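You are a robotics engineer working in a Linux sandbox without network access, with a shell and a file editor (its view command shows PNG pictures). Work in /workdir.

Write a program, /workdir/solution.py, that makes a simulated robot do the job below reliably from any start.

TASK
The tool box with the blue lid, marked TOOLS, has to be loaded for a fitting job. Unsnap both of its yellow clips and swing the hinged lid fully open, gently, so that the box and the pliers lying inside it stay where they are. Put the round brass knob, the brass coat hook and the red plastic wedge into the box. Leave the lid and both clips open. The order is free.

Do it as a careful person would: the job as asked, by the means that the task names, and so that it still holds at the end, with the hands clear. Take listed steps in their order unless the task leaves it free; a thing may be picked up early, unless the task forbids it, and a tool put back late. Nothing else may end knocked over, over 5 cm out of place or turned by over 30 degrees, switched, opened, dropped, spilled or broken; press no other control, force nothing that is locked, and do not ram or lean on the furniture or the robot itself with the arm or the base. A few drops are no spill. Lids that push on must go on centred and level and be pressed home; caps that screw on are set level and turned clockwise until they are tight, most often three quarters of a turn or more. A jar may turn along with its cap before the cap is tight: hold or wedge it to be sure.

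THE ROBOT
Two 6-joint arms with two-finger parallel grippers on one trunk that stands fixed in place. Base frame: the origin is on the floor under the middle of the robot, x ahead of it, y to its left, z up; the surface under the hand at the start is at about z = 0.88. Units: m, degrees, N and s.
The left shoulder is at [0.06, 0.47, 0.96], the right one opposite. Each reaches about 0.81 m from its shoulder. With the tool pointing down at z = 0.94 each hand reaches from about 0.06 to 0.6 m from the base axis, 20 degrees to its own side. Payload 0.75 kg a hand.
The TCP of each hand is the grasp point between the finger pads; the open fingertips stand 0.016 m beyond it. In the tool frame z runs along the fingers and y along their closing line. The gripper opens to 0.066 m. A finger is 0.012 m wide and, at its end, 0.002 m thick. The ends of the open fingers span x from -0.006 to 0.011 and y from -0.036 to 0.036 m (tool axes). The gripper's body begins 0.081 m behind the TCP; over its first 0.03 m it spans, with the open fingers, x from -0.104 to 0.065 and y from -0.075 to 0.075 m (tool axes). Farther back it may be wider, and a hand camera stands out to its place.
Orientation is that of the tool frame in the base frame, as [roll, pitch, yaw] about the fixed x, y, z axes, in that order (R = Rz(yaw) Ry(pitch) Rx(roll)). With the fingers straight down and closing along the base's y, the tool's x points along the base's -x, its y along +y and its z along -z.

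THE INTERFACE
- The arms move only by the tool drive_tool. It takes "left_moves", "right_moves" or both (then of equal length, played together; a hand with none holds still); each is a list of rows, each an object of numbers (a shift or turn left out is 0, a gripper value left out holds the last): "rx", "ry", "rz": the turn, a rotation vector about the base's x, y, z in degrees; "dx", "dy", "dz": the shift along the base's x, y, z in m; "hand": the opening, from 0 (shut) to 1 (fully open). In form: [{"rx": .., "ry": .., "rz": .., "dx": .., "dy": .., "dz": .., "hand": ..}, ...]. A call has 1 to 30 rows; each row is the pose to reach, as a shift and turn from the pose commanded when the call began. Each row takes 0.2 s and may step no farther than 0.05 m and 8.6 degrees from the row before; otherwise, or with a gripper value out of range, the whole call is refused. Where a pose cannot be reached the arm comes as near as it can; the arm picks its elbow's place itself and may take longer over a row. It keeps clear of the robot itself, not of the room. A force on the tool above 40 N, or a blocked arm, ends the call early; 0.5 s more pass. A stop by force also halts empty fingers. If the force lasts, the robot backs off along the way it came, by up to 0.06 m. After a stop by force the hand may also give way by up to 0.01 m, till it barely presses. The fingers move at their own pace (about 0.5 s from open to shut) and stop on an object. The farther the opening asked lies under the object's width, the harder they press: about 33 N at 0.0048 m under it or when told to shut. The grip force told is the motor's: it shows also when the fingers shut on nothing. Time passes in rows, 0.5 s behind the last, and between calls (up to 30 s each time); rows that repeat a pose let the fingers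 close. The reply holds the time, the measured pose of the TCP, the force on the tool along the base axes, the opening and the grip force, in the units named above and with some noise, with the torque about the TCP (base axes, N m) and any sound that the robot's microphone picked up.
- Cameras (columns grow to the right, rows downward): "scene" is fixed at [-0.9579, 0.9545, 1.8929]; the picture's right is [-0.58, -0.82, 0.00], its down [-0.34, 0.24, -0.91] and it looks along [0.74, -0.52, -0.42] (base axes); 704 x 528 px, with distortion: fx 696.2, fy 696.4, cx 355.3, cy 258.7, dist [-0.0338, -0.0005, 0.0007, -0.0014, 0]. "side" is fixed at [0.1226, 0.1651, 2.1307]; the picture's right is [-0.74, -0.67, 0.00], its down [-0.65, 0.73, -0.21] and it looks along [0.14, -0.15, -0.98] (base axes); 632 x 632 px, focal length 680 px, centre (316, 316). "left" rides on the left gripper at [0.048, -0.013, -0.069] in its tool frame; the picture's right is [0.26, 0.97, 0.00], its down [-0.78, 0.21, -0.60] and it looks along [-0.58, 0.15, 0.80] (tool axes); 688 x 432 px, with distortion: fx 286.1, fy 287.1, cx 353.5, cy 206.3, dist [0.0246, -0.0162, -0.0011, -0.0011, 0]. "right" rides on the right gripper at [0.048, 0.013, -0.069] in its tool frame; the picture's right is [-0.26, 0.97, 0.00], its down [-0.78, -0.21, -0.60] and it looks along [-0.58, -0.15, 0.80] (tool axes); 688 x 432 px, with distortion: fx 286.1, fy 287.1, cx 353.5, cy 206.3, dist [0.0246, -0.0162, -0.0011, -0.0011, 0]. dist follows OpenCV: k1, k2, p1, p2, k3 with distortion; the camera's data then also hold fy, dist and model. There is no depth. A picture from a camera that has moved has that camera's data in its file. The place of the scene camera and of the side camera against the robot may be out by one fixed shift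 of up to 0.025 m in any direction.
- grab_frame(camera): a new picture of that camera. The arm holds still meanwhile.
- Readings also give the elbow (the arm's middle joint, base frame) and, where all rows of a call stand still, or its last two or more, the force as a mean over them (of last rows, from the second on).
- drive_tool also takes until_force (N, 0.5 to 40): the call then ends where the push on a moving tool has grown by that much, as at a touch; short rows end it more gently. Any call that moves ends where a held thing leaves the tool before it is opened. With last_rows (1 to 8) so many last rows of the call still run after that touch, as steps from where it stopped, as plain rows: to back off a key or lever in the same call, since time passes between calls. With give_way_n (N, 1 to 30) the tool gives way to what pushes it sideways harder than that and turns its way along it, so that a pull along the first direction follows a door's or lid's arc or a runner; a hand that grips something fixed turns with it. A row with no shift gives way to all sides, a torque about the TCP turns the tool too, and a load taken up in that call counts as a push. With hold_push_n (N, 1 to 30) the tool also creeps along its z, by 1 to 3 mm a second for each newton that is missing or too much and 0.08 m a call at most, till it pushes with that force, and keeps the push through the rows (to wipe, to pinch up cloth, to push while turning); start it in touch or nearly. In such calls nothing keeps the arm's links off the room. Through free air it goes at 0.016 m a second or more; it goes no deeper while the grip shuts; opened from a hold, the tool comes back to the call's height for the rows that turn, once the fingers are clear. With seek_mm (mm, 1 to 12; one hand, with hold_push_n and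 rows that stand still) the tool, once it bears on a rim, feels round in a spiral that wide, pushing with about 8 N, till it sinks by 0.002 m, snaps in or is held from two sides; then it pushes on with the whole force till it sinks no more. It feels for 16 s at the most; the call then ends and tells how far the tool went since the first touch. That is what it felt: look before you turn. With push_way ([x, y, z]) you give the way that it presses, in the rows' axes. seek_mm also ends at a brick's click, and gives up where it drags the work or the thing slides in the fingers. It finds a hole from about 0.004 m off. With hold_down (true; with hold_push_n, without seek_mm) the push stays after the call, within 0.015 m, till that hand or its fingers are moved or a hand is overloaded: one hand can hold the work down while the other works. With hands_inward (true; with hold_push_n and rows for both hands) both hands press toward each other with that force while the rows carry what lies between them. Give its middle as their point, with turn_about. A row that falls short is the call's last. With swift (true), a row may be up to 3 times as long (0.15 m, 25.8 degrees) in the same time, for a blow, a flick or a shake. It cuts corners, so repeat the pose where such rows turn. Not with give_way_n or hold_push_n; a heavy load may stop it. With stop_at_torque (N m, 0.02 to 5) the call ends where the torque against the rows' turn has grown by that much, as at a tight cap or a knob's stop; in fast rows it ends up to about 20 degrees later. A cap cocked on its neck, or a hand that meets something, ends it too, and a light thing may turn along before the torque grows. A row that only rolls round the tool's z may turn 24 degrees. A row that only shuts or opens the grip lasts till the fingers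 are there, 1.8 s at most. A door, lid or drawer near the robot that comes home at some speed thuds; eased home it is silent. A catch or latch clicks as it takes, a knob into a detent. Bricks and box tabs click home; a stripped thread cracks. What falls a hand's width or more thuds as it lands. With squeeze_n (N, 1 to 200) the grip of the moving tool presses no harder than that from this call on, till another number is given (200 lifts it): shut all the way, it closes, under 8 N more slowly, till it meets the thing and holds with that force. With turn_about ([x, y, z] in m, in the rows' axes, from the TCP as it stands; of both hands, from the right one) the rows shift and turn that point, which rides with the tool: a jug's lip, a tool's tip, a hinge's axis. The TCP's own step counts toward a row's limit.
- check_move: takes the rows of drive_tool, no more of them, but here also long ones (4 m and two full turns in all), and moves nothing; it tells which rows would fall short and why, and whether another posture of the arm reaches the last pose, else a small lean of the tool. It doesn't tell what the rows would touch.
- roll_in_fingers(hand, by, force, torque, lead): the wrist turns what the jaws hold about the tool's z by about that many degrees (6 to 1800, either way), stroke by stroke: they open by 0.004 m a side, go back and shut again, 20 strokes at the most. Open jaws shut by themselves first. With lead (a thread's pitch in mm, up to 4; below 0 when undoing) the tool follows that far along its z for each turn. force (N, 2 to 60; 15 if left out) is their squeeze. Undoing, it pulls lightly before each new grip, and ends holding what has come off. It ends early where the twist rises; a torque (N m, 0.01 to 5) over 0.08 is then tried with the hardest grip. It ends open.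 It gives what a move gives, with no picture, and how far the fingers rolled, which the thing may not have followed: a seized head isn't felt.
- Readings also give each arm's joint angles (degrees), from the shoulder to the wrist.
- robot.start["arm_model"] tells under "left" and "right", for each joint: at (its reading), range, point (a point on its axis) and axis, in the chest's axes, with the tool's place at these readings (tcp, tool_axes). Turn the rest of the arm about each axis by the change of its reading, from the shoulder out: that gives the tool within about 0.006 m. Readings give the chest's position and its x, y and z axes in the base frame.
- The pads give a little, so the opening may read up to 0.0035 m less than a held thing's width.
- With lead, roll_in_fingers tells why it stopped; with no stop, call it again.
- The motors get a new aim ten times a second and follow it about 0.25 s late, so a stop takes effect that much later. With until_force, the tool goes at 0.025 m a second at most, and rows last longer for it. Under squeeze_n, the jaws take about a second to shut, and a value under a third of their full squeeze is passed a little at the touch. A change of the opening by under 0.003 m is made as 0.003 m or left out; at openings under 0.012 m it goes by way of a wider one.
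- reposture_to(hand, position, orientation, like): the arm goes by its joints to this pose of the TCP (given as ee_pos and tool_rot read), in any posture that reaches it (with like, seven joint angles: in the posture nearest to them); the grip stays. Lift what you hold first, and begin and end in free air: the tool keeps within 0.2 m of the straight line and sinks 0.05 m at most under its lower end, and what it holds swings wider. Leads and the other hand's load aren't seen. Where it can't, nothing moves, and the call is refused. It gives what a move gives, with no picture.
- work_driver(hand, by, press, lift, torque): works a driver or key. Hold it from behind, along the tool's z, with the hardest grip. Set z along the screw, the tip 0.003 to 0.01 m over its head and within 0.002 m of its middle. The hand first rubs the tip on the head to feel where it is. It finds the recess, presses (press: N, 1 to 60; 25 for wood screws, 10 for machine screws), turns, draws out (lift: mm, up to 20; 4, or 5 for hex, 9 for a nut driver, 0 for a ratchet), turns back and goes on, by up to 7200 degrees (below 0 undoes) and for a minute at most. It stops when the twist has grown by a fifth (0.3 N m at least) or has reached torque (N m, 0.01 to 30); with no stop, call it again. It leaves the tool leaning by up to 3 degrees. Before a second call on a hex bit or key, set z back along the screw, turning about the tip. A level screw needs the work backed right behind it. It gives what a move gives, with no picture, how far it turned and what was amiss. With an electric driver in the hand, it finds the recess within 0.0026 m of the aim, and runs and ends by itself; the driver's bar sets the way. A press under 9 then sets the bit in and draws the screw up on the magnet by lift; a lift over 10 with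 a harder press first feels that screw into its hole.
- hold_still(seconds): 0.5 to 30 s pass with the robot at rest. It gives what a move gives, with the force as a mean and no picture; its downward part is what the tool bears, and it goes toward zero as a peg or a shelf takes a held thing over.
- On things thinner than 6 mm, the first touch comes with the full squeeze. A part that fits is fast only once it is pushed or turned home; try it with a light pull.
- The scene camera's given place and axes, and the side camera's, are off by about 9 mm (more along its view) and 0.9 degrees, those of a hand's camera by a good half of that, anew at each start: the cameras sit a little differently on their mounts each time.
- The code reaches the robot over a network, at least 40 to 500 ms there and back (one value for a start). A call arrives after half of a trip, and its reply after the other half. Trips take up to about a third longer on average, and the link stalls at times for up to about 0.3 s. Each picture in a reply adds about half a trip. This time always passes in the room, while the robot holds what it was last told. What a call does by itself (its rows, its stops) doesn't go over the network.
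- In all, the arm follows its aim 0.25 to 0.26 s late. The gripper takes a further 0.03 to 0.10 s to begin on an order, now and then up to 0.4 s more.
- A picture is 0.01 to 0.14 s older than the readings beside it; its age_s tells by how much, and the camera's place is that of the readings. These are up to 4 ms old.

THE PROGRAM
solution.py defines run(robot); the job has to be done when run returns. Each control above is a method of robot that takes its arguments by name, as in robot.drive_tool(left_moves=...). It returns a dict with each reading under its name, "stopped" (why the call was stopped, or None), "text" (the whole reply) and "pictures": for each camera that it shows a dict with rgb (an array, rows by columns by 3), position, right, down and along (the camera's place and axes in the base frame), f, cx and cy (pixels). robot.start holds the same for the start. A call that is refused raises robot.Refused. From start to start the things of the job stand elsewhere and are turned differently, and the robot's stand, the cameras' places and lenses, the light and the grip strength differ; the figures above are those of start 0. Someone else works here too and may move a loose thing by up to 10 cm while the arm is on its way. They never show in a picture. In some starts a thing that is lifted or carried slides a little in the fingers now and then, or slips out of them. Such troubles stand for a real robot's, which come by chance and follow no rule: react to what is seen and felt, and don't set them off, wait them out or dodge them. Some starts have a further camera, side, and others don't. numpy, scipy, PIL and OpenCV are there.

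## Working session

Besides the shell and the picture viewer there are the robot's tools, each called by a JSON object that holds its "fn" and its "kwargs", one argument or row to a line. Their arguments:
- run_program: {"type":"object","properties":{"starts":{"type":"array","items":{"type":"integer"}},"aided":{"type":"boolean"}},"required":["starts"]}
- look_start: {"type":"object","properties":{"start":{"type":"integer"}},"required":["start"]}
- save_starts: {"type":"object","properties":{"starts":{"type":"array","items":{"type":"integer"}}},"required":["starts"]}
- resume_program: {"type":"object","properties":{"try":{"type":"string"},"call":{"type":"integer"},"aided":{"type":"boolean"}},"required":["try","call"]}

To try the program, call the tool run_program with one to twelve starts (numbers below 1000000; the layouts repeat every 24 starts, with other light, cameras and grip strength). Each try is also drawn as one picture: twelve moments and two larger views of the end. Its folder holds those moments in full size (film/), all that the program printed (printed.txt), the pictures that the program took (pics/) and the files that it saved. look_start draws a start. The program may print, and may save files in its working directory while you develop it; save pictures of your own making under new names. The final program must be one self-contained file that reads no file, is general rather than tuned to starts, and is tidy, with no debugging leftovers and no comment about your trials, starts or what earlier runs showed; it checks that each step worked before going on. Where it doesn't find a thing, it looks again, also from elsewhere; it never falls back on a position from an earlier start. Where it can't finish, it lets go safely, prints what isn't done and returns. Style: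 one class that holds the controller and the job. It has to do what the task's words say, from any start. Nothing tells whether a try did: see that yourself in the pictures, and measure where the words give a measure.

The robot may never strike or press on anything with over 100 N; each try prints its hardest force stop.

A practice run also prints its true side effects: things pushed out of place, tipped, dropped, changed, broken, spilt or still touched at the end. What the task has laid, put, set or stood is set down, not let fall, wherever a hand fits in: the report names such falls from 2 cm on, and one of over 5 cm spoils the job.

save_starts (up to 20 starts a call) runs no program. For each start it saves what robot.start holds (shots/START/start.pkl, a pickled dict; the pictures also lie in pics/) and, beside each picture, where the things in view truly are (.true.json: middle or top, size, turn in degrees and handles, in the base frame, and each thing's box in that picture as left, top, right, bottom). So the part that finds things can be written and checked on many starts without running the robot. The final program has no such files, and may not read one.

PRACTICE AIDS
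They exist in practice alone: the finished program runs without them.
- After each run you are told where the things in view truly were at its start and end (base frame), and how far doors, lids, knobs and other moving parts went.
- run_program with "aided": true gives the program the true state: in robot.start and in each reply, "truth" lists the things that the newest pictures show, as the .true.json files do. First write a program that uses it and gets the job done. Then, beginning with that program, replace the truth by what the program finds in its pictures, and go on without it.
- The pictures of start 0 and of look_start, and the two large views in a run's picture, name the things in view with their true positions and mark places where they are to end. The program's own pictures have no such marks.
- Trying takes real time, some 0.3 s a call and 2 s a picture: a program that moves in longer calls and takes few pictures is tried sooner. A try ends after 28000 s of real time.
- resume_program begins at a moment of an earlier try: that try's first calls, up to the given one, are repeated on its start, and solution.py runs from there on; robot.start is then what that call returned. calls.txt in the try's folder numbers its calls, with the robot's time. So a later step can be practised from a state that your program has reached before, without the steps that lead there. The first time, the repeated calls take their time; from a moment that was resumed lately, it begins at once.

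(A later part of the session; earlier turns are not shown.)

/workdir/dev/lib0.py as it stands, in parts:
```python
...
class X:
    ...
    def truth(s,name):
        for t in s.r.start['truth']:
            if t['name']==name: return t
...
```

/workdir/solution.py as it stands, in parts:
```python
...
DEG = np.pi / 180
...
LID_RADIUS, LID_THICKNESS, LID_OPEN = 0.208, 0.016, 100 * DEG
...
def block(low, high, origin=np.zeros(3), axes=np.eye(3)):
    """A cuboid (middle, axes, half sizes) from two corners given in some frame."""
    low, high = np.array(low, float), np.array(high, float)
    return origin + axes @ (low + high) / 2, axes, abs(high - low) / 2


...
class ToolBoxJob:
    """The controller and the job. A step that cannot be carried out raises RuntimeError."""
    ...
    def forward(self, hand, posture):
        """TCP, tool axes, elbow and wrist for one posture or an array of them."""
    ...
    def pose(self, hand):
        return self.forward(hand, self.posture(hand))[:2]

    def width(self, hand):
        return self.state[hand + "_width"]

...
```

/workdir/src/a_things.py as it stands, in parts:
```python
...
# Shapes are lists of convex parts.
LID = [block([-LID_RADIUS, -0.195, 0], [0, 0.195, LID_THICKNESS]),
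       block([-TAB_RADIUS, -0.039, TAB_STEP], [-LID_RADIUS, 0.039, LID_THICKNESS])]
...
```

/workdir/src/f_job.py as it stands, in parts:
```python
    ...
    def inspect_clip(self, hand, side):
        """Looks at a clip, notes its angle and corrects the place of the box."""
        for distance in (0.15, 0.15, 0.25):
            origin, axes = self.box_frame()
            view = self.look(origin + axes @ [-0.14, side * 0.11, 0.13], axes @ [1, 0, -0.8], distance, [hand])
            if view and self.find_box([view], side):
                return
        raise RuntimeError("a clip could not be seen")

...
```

View /workdir/dev/m1.png

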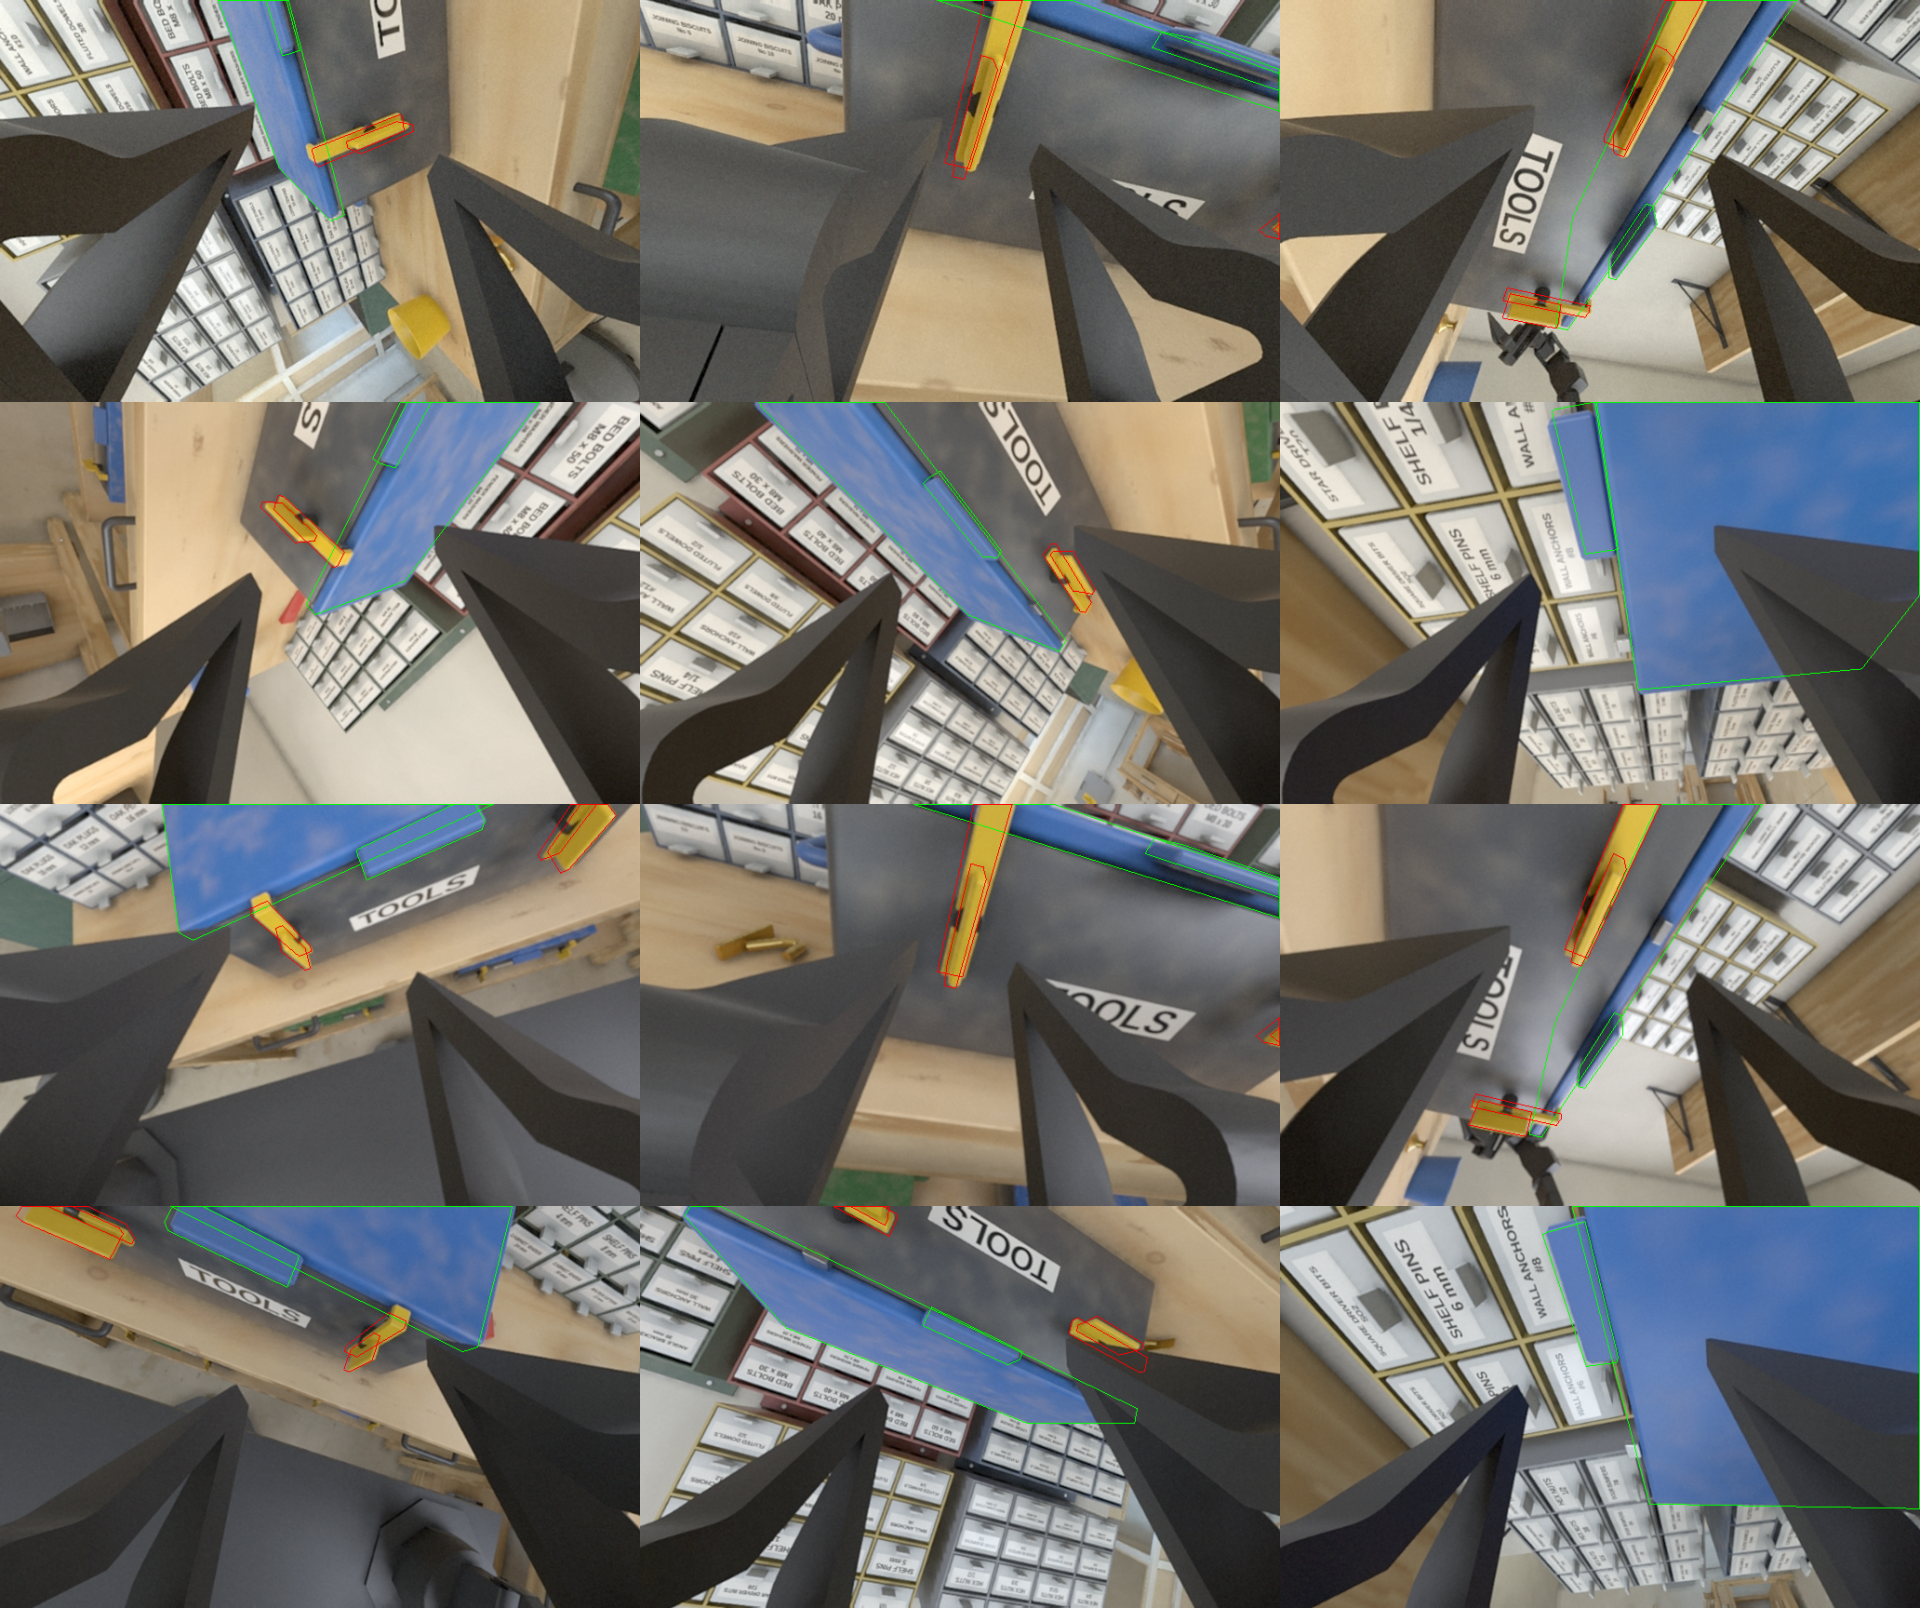

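```bash
cd /workdir && python3 - <<'E'
p='/workdir/src/a_things.py'; t=open(p).read()
t=t.replace("LID = [block([-LID_RADIUS, -0.195, 0], [0, 0.195, LID_THICKNESS]),","LID = [block([0.002 - LID_RADIUS, -0.194, 0.001], [0, 0.194, LID_THICKNESS]),")
open(p,'w').write(t)
p='/workdir/src/f_job.py'; t=open(p).read()
t=t.replace("origin + axes @ [-0.14, side * 0.11, 0.13], axes @ [1, 0, -0.8]","origin + axes @ [-0.135, side * 0.11, 0.145], axes @ [0.7, 0, -1]")
open(p,'w').write(t)
E
cat > dev/rec2.py <<'E'


import pickle,time,traceback
np.set_printoptions(precision=4, suppress=True, linewidth=200)
NM={'wedge':'levelling wedge','coat hook':'coat hook','knob':'cabinet knob','pliers':'pliers'}
class Dev(ToolBoxJob):
    def __init__(s,robot):
        ToolBoxJob.__init__(s,robot); s.nv=0; s.tags=['']; s.truth={}; s.note(robot.start); s.f=open('log.txt','w'); s.report=None; s.calls=0
    def log(s,*a): print('%6.1f'%s.state['time_s'],*a,file=s.f,flush=True)
    def note(s,r):
        for t in r.get('truth',[]): s.truth[t['name']]=t
    def view(s,hand,picture=None):
        if picture is None:
            r=s.robot.grab_frame(camera=hand); s.note(r); picture=r['pictures'][hand]
        v=ToolBoxJob.view(s,hand,picture)
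        d={k:x for k,x in v.items() if k in('hand','motors','lens','opening','mount','mount axes')}
        d.update(png=cv2.imencode('.png',v['rgb'])[1],tag=s.tags[-1],truth={k:t for k,t in s.truth.items() if 'drawer' not in k},error=s.error,wall=s.wall,box=s.box,lid=s.lid,clips=dict(s.clips),time=s.state['time_s'],cups=s.cups,found=dict(s.found),white=s.white)
        pickle.dump(d,open(f'view{s.nv:03d}.pkl','wb'))
        if s.nv>19: s.log('      view',s.nv,hand[0])
        s.nv+=1
        return v
    def drive(s,paths,opening=None,**o):
        try: ToolBoxJob.drive(s,paths,opening,**o)
        finally:
            extra=[x for x in s.state['text'].split('\n') if x and not x.startswith(('left','right','chest','time'))]
            for h in paths:
                if s.nv>19:
                    p=s.pose(h)[0]; w=s.forward(h,s.target[h]-s.trim[h])[0]
                    s.log('      mv',h[0],s.tags[-1],p,'err',((p-w)*1000).round(1),'F',s.state[h+'_force'],'w',s.width(h),extra or '')
    def state_line(s):
        out=[]; T=s.truth
        def df(a,n): t=T[n]; d=np.array(a)-[*t['centre'][:2],(t['yaw']+90*(n=='tool box'))*DEG]; return np.r_[d[:2]*1000,(d[2]/DEG+180)%360-180].round(0).astype(int).tolist()
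        if s.box is not None: out+=['box',s.box.round(3),df(s.box,'tool box') if 'tool box' in T else '']
        out+=['ang',[round(a/DEG) for a in(s.clips[1],s.clips[-1],s.lid)],[T['tool box '+n]['now'] for n in('left latch','right latch','lid') if 'tool box '+n in T]]
        for n,(r,p) in s.found.items(): out+=[n[:4],r,p[:2].round(3),df(p,NM[n]) if NM[n] in T else '']
        return ' '.join(map(str,out))
def wrap(name):
    f=getattr(ToolBoxJob,name)
    def g(s,*a,**k):
        s.tags.append(name); t=time.process_time(); lab=[x for x in a if isinstance(x,(str,int))]
        try: r=f(s,*a,**k)
        except Exception as e: s.log(name,lab,'RAISED',repr(e)); s.tags.pop(); raise
        s.tags.pop()
        if isinstance(r,dict) and 'price' in r:
            if 'hold' in r: s.log(name,lab,'price %.2f'%r['price'],r['hold']['hand'],'hold %.2f tilt %d w %.3f'%(r['hold']['price'],round(r['hold']['tilt']/DEG),r['hold']['width']),(s.report[:2],(s.report[2:]/DEG).round()) if name=='landing' else r['end'],'%.1fs'%(time.process_time()-t))
        elif name in('track','recognise','find_box','calibrate'): s.log('  ',name,lab,r if name!='recognise' else len(r),str(s.report[:2] if name=='calibrate' else s.report).replace('np.float32','').replace('np.float64',''),s.state_line() if name=='track' else '')
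        else: s.log(name,lab,r if isinstance(r,(bool,np.bool_)) else '',s.state_line())
        return r
    setattr(Dev,name,g)
for n in 'calibrate get_bearings find_box recognise track locate inspect_clip inspect_lid open_clip open_lid landing shifting take shift put_in let_go stow'.split(): wrap(n)
def run(robot):
    s=Dev(robot)
    try: s.run()
    except Exception: print(traceback.format_exc()[-700:])
    print('t',s.state['time_s'],'views',s.nv,s.state_line())
E
cat src/*.py dev/rec2.py > solution.py && python3 -c "import solution" && wc -l solution.py
```

```text
1117 solution.py
```

{"fn": "run_program", "kwargs": {
  "starts": [1,4],
  "aided": true
}}

```text
start 1: the program ran to its end; ended at 129 s after 80 calls; force stops 0; side effects: none; picture: runs/012_start1/film.png
truly, at the start (base frame, m): tool box left latch middle [0.291, 0.061, 1.006], turned to 0.0 degrees (shut 0.0, open 90.0); tool box right latch middle [0.291, -0.179, 1.006], turned to 0.0 degrees (shut 0.0, open 90.0); tool box lid middle [0.408, -0.059, 1.048], turned to -0.0 degrees (shut 0.0, open 100.0); cabinet knob middle [0.382, -0.343, 0.892], turned -174.0 degrees; tool box middle [0.41, -0.059, 0.96], turned -90.0 degrees; coat hook middle [0.308, 0.238, 0.887], turned -34.0 degrees; levelling wedge middle [0.373, -0.516, 0.887], turned 119.0 degrees; screw cup middle [0.37, 0.501, 0.92], turned -90.0 degrees; parts cup middle [0.37, -0.66, 0.92], turned -90.0 degrees; tiny wire connector drawer middle [0.667, 0.474, 1.202], slid to 0.0 (shut 0.0, open 0.111); tiny metric fluted dowel drawer middle [0.667, 0.474, 1.1], slid to 0.0 (shut 0.0, open 0.111); large angle bracket drawer middle [0.667, -0.482, 1.1], slid to 0.0 (shut 0.0, open 0.111); large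 metric shelf pin middle [0.618, -0.475, 0.959], turned 95.0 degrees; small wire connector drawer middle [0.667, 0.378, 1.202], slid to 0.0 (shut 0.0, open 0.111); small angle bracket drawer middle [0.667, -0.386, 1.1], slid to 0.0 (shut 0.0, open 0.111); small metric fluted dowel drawer middle [0.667, 0.378, 1.1], slid to 0.0 (shut 0.0, open 0.111)
truly, at the end (base frame, m): tool box left latch middle [0.291, 0.059, 1.006], turned to 0.0 degrees (shut 0.0, open 90.0); tool box right latch middle [0.292, -0.181, 1.006], turned to 0.0 degrees (shut 0.0, open 90.0); tool box lid middle [0.409, -0.06, 1.048], turned to -0.0 degrees (shut 0.0, open 100.0); cabinet knob middle [0.382, -0.343, 0.892], turned -174.0 degrees; tool box middle [0.41, -0.06, 0.96], turned -90.0 degrees; coat hook middle [0.308, 0.238, 0.887], turned -34.0 degrees; levelling wedge middle [0.373, -0.516, 0.887], turned 119.0 degrees; parts cup middle [0.37, -0.66, 0.92], turned -90.0 degrees; large angle bracket drawer middle [0.667, -0.482, 1.1], slid to 0.0 (shut 0.0, open 0.111); large metric shelf pin middle [0.618, -0.475, 0.959], turned 95.0 degrees; small angle bracket drawer middle [0.667, -0.386, 1.1], slid to 0.0 (shut 0.0, open 0.111); small metric wire connector drawer middle [0.667, -0.578, 1.1], slid to 0.0 (shut 0.0, open 0.111); large metric wall anchor drawer middle [0.667, -0.482, 1.034], slid to -0.0 (shut 0.0, open 0.111); tiny bed bolt middle [0.617, -0.253, 1.092], turned 86.0 degrees; small metric wall anchor drawer middle [0.667, -0.386, 1.034], slid to -0.0 (shut 0.0, open 0.111); large angle bracket middle [0.702, -0.505, 1.102], turned -3.0 degrees
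truly, parts that move: tool box left latch turns from 0 (shut) to 90 (open) degrees: 0 at the start, 0 to 0 on the way, 0 at the end; tool box right latch turns from 0 (shut) to 90 (open) degrees: 0 at the start, 0 to 0 on the way, 0 at the end; tool box lid turns from 0 (shut) to 100 (open) degrees: -0 at the start, -0 to -0 on the way, -0 at the end; tiny wire connector drawer slides from 0 (shut) to 111 (open) mm: 0 at the start, 0 to 0 on the way, 0 at the end; tiny metric fluted dowel drawer slides from 0 (shut) to 111 (open) mm: 0 at the start, 0 to 0 on the way, 0 at the end; large angle bracket drawer slides from 0 (shut) to 111 (open) mm: 0 at the start, 0 to 0 on the way, 0 at the end; small wire connector drawer slides from 0 (shut) to 111 (open) mm: 0 at the start, 0 to 0 on the way, 0 at the end; small angle bracket drawer slides from 0 (shut) to 111 (open) mm: 0 at the start, 0 to 0 on the way, 0 at the end
Traceback (most recent call last):
  File "solution.py", line 1115, in run
    try: s.run()
         ~~~~~^^
  File "solution.py", line 1055, in run
    self.open_clip(1)
    ~~~~~~~~~~~~~~^^^
  File "solution.py", line 1103, in g
    try: r=f(s,*a,**k)
           ~^^^^^^^^^^
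  File "solution.py", line 888, in open_clip
    raise RuntimeError(f"the {hand} clip did not open")
RuntimeError: the left clip did not open

t 128.8 views 27 box [ 0.413 -0.067 -0.004] [3, -7, 0] ang [0, 0, 0] [0.0, 0.0, -0.0] wedg 0 [ 0.367 -0.52 ] [-6, -4, 0] coat 0 [0.313 0.236] [5, -2, 0] knob 0 [ 0.378 -0.348] [-4, -5, 174]

start 4: the program ran to its end; ended at 117 s after 82 calls; force stops 0; side effects: none; picture: runs/012_start4/film.png
truly, at the start (base frame, m): tool box left latch middle [0.291, 0.193, 1.006], turned to 0.0 degrees (shut 0.0, open 90.0); tool box right latch middle [0.291, -0.047, 1.006], turned to 0.0 degrees (shut 0.0, open 90.0); tool box lid middle [0.408, 0.073, 1.048], turned to -0.0 degrees (shut 0.0, open 100.0); cabinet knob middle [0.358, -0.26, 0.892], turned 35.0 degrees; tool box middle [0.41, 0.073, 0.96], turned -90.0 degrees; coat hook middle [0.331, 0.36, 0.887], turned -178.0 degrees; levelling wedge middle [0.443, -0.337, 0.887], turned 179.0 degrees; parts cup middle [0.37, -0.56, 0.92], turned -90.0 degrees; screw cup middle [0.37, 0.633, 0.92], turned -90.0 degrees; large angle bracket middle [0.635, -0.365, 1.102], turned 9.0 degrees; large angle bracket middle [0.633, -0.401, 1.102], turned -172.0 degrees; small wire connector drawer middle [0.667, 0.478, 1.202], slid to 0.0 (shut 0.0, open 0.111); small metric fluted dowel drawer middle [0.667, 0.478, 1.1], slid to 0.0 (shut 0.0, open 0.111); small metric wire connector drawer middle [0.667, -0.478, 1.1], slid to 0.0 (shut 0.0, open 0.111); medium wire connector drawer middle [0.667, 0.382, 1.202], slid to 0.0 (shut 0.0, open 0.111); medium metric fluted dowel drawer middle [0.667, 0.382, 1.1], slid to -0.0 (shut 0.0, open 0.111)
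truly, at the end (base frame, m): tool box left latch middle [0.291, 0.195, 1.006], turned to 0.0 degrees (shut 0.0, open 90.0); tool box right latch middle [0.29, -0.045, 1.006], turned to 0.0 degrees (shut 0.0, open 90.0); tool box lid middle [0.408, 0.074, 1.048], turned to -0.0 degrees (shut 0.0, open 100.0); cabinet knob middle [0.358, -0.26, 0.892], turned 35.0 degrees; tool box middle [0.41, 0.074, 0.96], turned -90.0 degrees; coat hook middle [0.331, 0.36, 0.887], turned -178.0 degrees; levelling wedge middle [0.443, -0.337, 0.887], turned 179.0 degrees; parts cup middle [0.37, -0.56, 0.92], turned -90.0 degrees; large angle bracket middle [0.635, -0.365, 1.102], turned 9.0 degrees; large angle bracket middle [0.633, -0.401, 1.102], turned -172.0 degrees; small metric wire connector drawer middle [0.667, -0.478, 1.1], slid to 0.0 (shut 0.0, open 0.111); large angle bracket drawer middle [0.667, -0.382, 1.1], slid to 0.0 (shut 0.0, open 0.111); large metric wire connector drawer middle [0.667, -0.574, 1.1], slid to 0.0 (shut 0.0, open 0.111); small metric door bumper drawer middle [0.667, -0.478, 1.034], slid to 0.0 (shut 0.0, open 0.111); large metric wall anchor drawer middle [0.667, -0.382, 1.034], slid to -0.0 (shut 0.0, open 0.111); large metric door bumper drawer middle [0.667, -0.574, 1.034], slid to 0.0 (shut 0.0, open 0.111)
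truly, parts that move: tool box left latch turns from 0 (shut) to 90 (open) degrees: 0 at the start, 0 to 0 on the way, 0 at the end; tool box right latch turns from 0 (shut) to 90 (open) degrees: 0 at the start, 0 to 0 on the way, 0 at the end; tool box lid turns from 0 (shut) to 100 (open) degrees: -0 at the start, -0 to -0 on the way, -0 at the end; small wire connector drawer slides from 0 (shut) to 111 (open) mm: 0 at the start, 0 to 0 on the way, 0 at the end; small metric fluted dowel drawer slides from 0 (shut) to 111 (open) mm: 0 at the start, 0 to 0 on the way, 0 at the end; small metric wire connector drawer slides from 0 (shut) to 111 (open) mm: 0 at the start, 0 to 0 on the way, 0 at the end; medium wire connector drawer slides from 0 (shut) to 111 (open) mm: 0 at the start, 0 to 0 on the way, 0 at the end; medium metric fluted dowel drawer slides from 0 (shut) to 111 (open) mm: -0 at the start, -0 to -0 on the way, -0 at the end
Traceback (most recent call last):
  File "solution.py", line 1115, in run
    try: s.run()
         ~~~~~^^
  File "solution.py", line 1055, in run
    self.open_clip(1)
    ~~~~~~~~~~~~~~^^^
  File "solution.py", line 1103, in g
    try: r=f(s,*a,**k)
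           ~^^^^^^^^^^
  File "solution.py", line 888, in open_clip
    raise RuntimeError(f"the {hand} clip did not open")
RuntimeError: the left clip did not open

t 116.6 views 30 box [0.416 0.079 0.015] [6, 5, 1] ang [0, 0, 0] [0.0, 0.0, -0.0] wedg 0 [ 0.446 -0.333] [3, 4, 2] knob 0 [ 0.359 -0.257] [1, 3, -29] coat 0 [0.333 0.359] [2, -1, 1]
```

```bash
cd /workdir; cat runs/012_start1/log.txt | head -80; cat runs/012_start1/printed.txt | head -40
```

```text
  39.6       mv l get_bearings [0.3013 0.4694 1.1582] err [ 0.4 -0.8  2.2] F [1.9, 0.0, -7.7] w 0.066 
  39.6       mv r get_bearings [ 0.302  -0.4684  1.1577] err [1.1 1.4 1.7] F [2.3, 1.9, -8.6] w 0.066 
  39.6    calibrate [] True (np.int64(1293), np.int64(3574)) 
  39.6    find_box [] True ((0.9271749978012743), (0.34550737435576157)) 
  46.2       mv r locate [ 0.3569 -0.5265  1.0059] err [-0.2  0.6  3.3] F [1.1, -0.2, 7.7] w 0.066 
  46.2       view 20 r
  46.2    recognise ['wedge'] 0 ('wedge', 0, (0.93), (1.0)) 
  46.2 locate ['wedge']  box [ 0.409 -0.064 -0.013] [-1, -5, -1] ang [0, 0, 0] [0.0, 0.0, -0.0] wedg 0 [ 0.367 -0.52 ] [-6, -4, 0]
  48.7       mv r locate [ 0.3016 -0.4704  1.1557] err [ 0.7 -0.6 -0.3] F [2.2, -1.0, -8.0] w 0.066 
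  52.4       mv l locate [0.2972 0.2474 1.0055] err [-2.4 -0.8  1.7] F [0.8, -0.2, 5.3] w 0.066 
  52.4       view 21 l
  52.4    recognise ['coat hook'] 0 ('coat hook', 0, (0.93), (1.0)) 
  52.4 locate ['coat hook']  box [ 0.409 -0.064 -0.013] [-1, -5, -1] ang [0, 0, 0] [0.0, 0.0, -0.0] wedg 0 [ 0.367 -0.52 ] [-6, -4, 0] coat 0 [0.313 0.236] [5, -2, 0]
  56.6       mv l locate [0.3018 0.4686 1.1581] err [ 0.9 -1.6  2. ] F [1.6, -1.1, -7.9] w 0.066 
  59.9       mv r locate [ 0.3734 -0.3671  1.0045] err [-1.9  1.1  3. ] F [0.8, -0.4, 6.2] w 0.066 
  59.9       view 22 r
  59.9    recognise ['knob'] 0 ('knob', 0, (0.87), (1.0)) 
  59.9 locate ['knob']  box [ 0.409 -0.064 -0.013] [-1, -5, -1] ang [0, 0, 0] [0.0, 0.0, -0.0] wedg 0 [ 0.367 -0.52 ] [-6, -4, 0] coat 0 [0.313 0.236] [5, -2, 0] knob 0 [ 0.378 -0.348] [-4, -5, 174]
  59.9 get_bearings []  box [ 0.409 -0.064 -0.013] [-1, -5, -1] ang [0, 0, 0] [0.0, 0.0, -0.0] wedg 0 [ 0.367 -0.52 ] [-6, -4, 0] coat 0 [0.313 0.236] [5, -2, 0] knob 0 [ 0.378 -0.348] [-4, -5, 174]
  63.8       mv r inspect_clip [ 0.3025 -0.4693  1.1578] err [1.6 0.5 1.8] F [2.3, 1.4, -7.8] w 0.066 
  67.3       mv l inspect_clip [0.1733 0.0751 1.1498] err [-2.   0.8  2.2] F [0.2, 14.7, -7.6] w 0.066 
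  67.3       view 23 l
  67.3    find_box [1] True ((0.9123891601957453), (0.6504587285658893)) 
  67.3 inspect_clip ['left', 1]  box [ 0.414 -0.064 -0.004] [4, -5, 0] ang [0, 0, 0] [0.0, 0.0, -0.0] wedg 0 [ 0.367 -0.52 ] [-6, -4, 0] coat 0 [0.313 0.236] [5, -2, 0] knob 0 [ 0.378 -0.348] [-4, -5, 174]
  72.1       mv l open_clip [0.2303 0.0572 1.0021] err [-1.3  0.9  2.1] F [0.5, -1.0, 4.5] w 0.066 
  73.2       mv l open_clip [0.23   0.0565 1.0012] err [-1.5  0.2  1.2] F [0.4, 0.0, 4.6] w 0.035 
  74.1       mv l open_clip [0.2299 0.0565 1.0011] err [-1.6  0.2  1.1] F [-0.7, 0.7, 3.7] w 0.035 
  74.9       mv l open_clip [0.2319 0.0556 0.9998] err [ 0.3 -0.7 -0.2] F [-0.4, -2.0, 4.8] w 0.035 
  76.2       mv l open_clip [0.2643 0.0578 0.9984] err [-0.2  1.6 -1.6] F [-2.1, 1.6, -0.6] w 0.035 
  77.1       mv l open_clip [0.266  0.0565 0.9986] err [ 1.4  0.3 -1.4] F [-2.9, 4.4, -4.6] w 0.035 
  78.0       mv l open_clip [0.2649 0.0553 0.9988] err [ 0.4 -0.9 -1.2] F [0.5, -1.3, -7.2] w 0.035 
  78.8       mv l open_clip [0.2637 0.0545 0.9999] err [-0.8 -1.6 -0.1] F [2.0, 1.7, -7.2] w 0.035 
  79.9       mv l open_clip [0.2763 0.0547 1.0014] err [-0.2 -1.4  1.4] F [-1.9, 3.0, -5.3] w 0.035 
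  80.9       mv l open_clip [0.2771 0.0547 1.0031] err [ 0.6 -1.4  3.1] F [-2.5, -2.3, 0.0] w 0.0166 
  82.0       mv l open_clip [0.2772 0.054  1.0033] err [ 0.7 -2.1  3.3] F [-1.0, -4.2, -4.4] w 0.0345 
  83.9       mv l open_clip [0.2162 0.0549 1.0038] err [-0.3 -1.5  3.8] F [1.3, 12.7, 3.5] w 0.0345 
  84.9       mv l open_clip [0.2149 0.0552 1.003 ] err [-1.6 -1.1  3. ] F [3.2, 11.5, 3.5] w 0.066 
  89.6       mv l inspect_clip [0.1755 0.0587 1.1344] err [-2.  -3.3 -2.9] F [-0.3, -0.6, -7.0] w 0.066 
  89.6       view 24 l
  89.6    find_box [1] True ((0.8994599353144468), (0.6358769165669373)) 
  89.6 inspect_clip ['left', 1]  box [ 0.414 -0.064  0.004] [4, -4, 0] ang [0, 0, 0] [0.0, 0.0, -0.0] wedg 0 [ 0.367 -0.52 ] [-6, -4, 0] coat 0 [0.313 0.236] [5, -2, 0] knob 0 [ 0.378 -0.348] [-4, -5, 174]
  94.6       mv l open_clip [0.2299 0.0546 1.0021] err [-0.6 -0.1  2.1] F [-0.4, -1.3, 5.1] w 0.066 
  95.7       mv l open_clip [0.2296 0.0534 1.0007] err [-0.9 -1.3  0.7] F [0.3, -3.1, 4.0] w 0.035 
  96.5       mv l open_clip [0.2296 0.0535 1.0006] err [-0.9 -1.2  0.6] F [0.1, -2.4, 3.6] w 0.035 
  97.4       mv l open_clip [0.2299 0.0545 0.9996] err [-0.5 -0.2 -0.4] F [-0.6, -2.3, 3.7] w 0.035 
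  98.6       mv l open_clip [0.2634 0.0571 0.9968] err [-0.   2.2 -3.2] F [-0.9, -7.9, -1.4] w 0.035 
  99.5       mv l open_clip [0.264  0.054  1.0002] err [ 0.5 -0.9  0.2] F [-2.0, 2.2, -6.7] w 0.035 
 100.6       mv l open_clip [0.2759 0.0545 1.0009] err [ 0.5 -0.4  0.9] F [-1.5, -1.3, -4.9] w 0.035 
 101.6       mv l open_clip [0.2766 0.0545 1.0008] err [ 1.1 -0.4  0.8] F [-2.3, -5.7, -1.0] w 0.0175 
 102.5       mv l open_clip [0.2767 0.0538 1.0011] err [ 1.3 -1.1  1.1] F [0.9, 1.3, -4.6] w 0.0345 
 104.4       mv l open_clip [0.2147 0.0539 1.0026] err [-0.8 -0.7  2.6] F [3.4, 11.7, 3.4] w 0.0345 
 105.5       mv l open_clip [0.2143 0.0538 1.0025] err [-1.2 -0.8  2.5] F [3.3, 7.7, 3.0] w 0.066 
 110.3       mv l inspect_clip [0.1803 0.0691 1.1471] err [-1.1 -2.  -3.2] F [-1.9, -1.9, -5.6] w 0.066 
 110.3       view 25 l
 110.3    find_box [1] True ((0.9022762909852373), (0.6140650300667073)) 
 110.3 inspect_clip ['left', 1]  box [ 0.414 -0.064  0.009] [4, -4, 0] ang [0, 0, 0] [0.0, 0.0, -0.0] wedg 0 [ 0.367 -0.52 ] [-6, -4, 0] coat 0 [0.313 0.236] [5, -2, 0] knob 0 [ 0.378 -0.348] [-4, -5, 174]
 115.3       mv l open_clip [0.2292 0.0544 1.0016] err [-0.8  0.5  1.6] F [-0.2, -1.5, 3.9] w 0.066 
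 116.4       mv l open_clip [0.2289 0.0538 1.0003] err [-1.1 -0.1  0.3] F [0.7, 0.1, 3.2] w 0.035 
 117.2       mv l open_clip [0.2288 0.0538 1.0001] err [-1.2 -0.1  0.1] F [-0.8, 0.4, 3.8] w 0.035 
 118.7       mv l open_clip [0.2613 0.0545 0.9981] err [-1.7  0.4 -1.9] F [-1.9, -8.8, -2.2] w 0.035 
 119.6       mv l open_clip [0.2638 0.0538 1.    ] err [ 0.9 -0.4  0. ] F [-2.1, -6.4, 0.3] w 0.035 
 120.6       mv l open_clip [0.2758 0.0546 1.0003] err [0.9 0.3 0.3] F [-1.9, -1.3, 0.4] w 0.035 
 121.7       mv l open_clip [0.2763 0.0545 1.0003] err [1.4 0.2 0.3] F [-2.1, 4.6, 1.3] w 0.0175 
 122.8       mv l open_clip [0.2766 0.0548 1.0004] err [1.6 0.5 0.4] F [0.1, -0.2, 2.0] w 0.0345 
 124.6       mv l open_clip [0.2146 0.0517 1.0028] err [-0.3 -2.1  2.8] F [2.2, 12.2, 2.6] w 0.0345 
 125.7       mv l open_clip [0.2144 0.0515 1.0023] err [-0.5 -2.3  2.3] F [2.8, 12.6, 3.2] w 0.066 
 128.8       mv l inspect_clip [0.1845 0.0696 1.1542] err [ 0.  -2.6 -2.9] F [0.0, -1.2, -6.3] w 0.066 
 128.8       view 26 l
 128.8    find_box [1] True ((0.8999829926926859), (0.6604000766850622)) 
 128.8 inspect_clip ['left', 1]  box [ 0.413 -0.067 -0.004] [3, -7, 0] ang [0, 0, 0] [0.0, 0.0, -0.0] wedg 0 [ 0.367 -0.52 ] [-6, -4, 0] coat 0 [0.313 0.236] [5, -2, 0] knob 0 [ 0.378 -0.348] [-4, -5, 174]
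 128.8 open_clip [1] RAISED RuntimeError('the left clip did not open')
Traceback (most recent call last):
  File "solution.py", line 1115, in run
    try: s.run()
         ~~~~~^^
  File "solution.py", line 1055, in run
    self.open_clip(1)
    ~~~~~~~~~~~~~~^^^
  File "solution.py", line 1103, in g
    try: r=f(s,*a,**k)
           ~^^^^^^^^^^
  File "solution.py", line 888, in open_clip
    raise RuntimeError(f"the {hand} clip did not open")
RuntimeError: the left clip did not open

t 128.8 views 27 box [ 0.413 -0.067 -0.004] [3, -7, 0] ang [0, 0, 0] [0.0, 0.0, -0.0] wedg 0 [ 0.367 -0.52 ] [-6, -4, 0] coat 0 [0.313 0.236] [5, -2, 0] knob 0 [ 0.378 -0.348] [-4, -5, 174]
```

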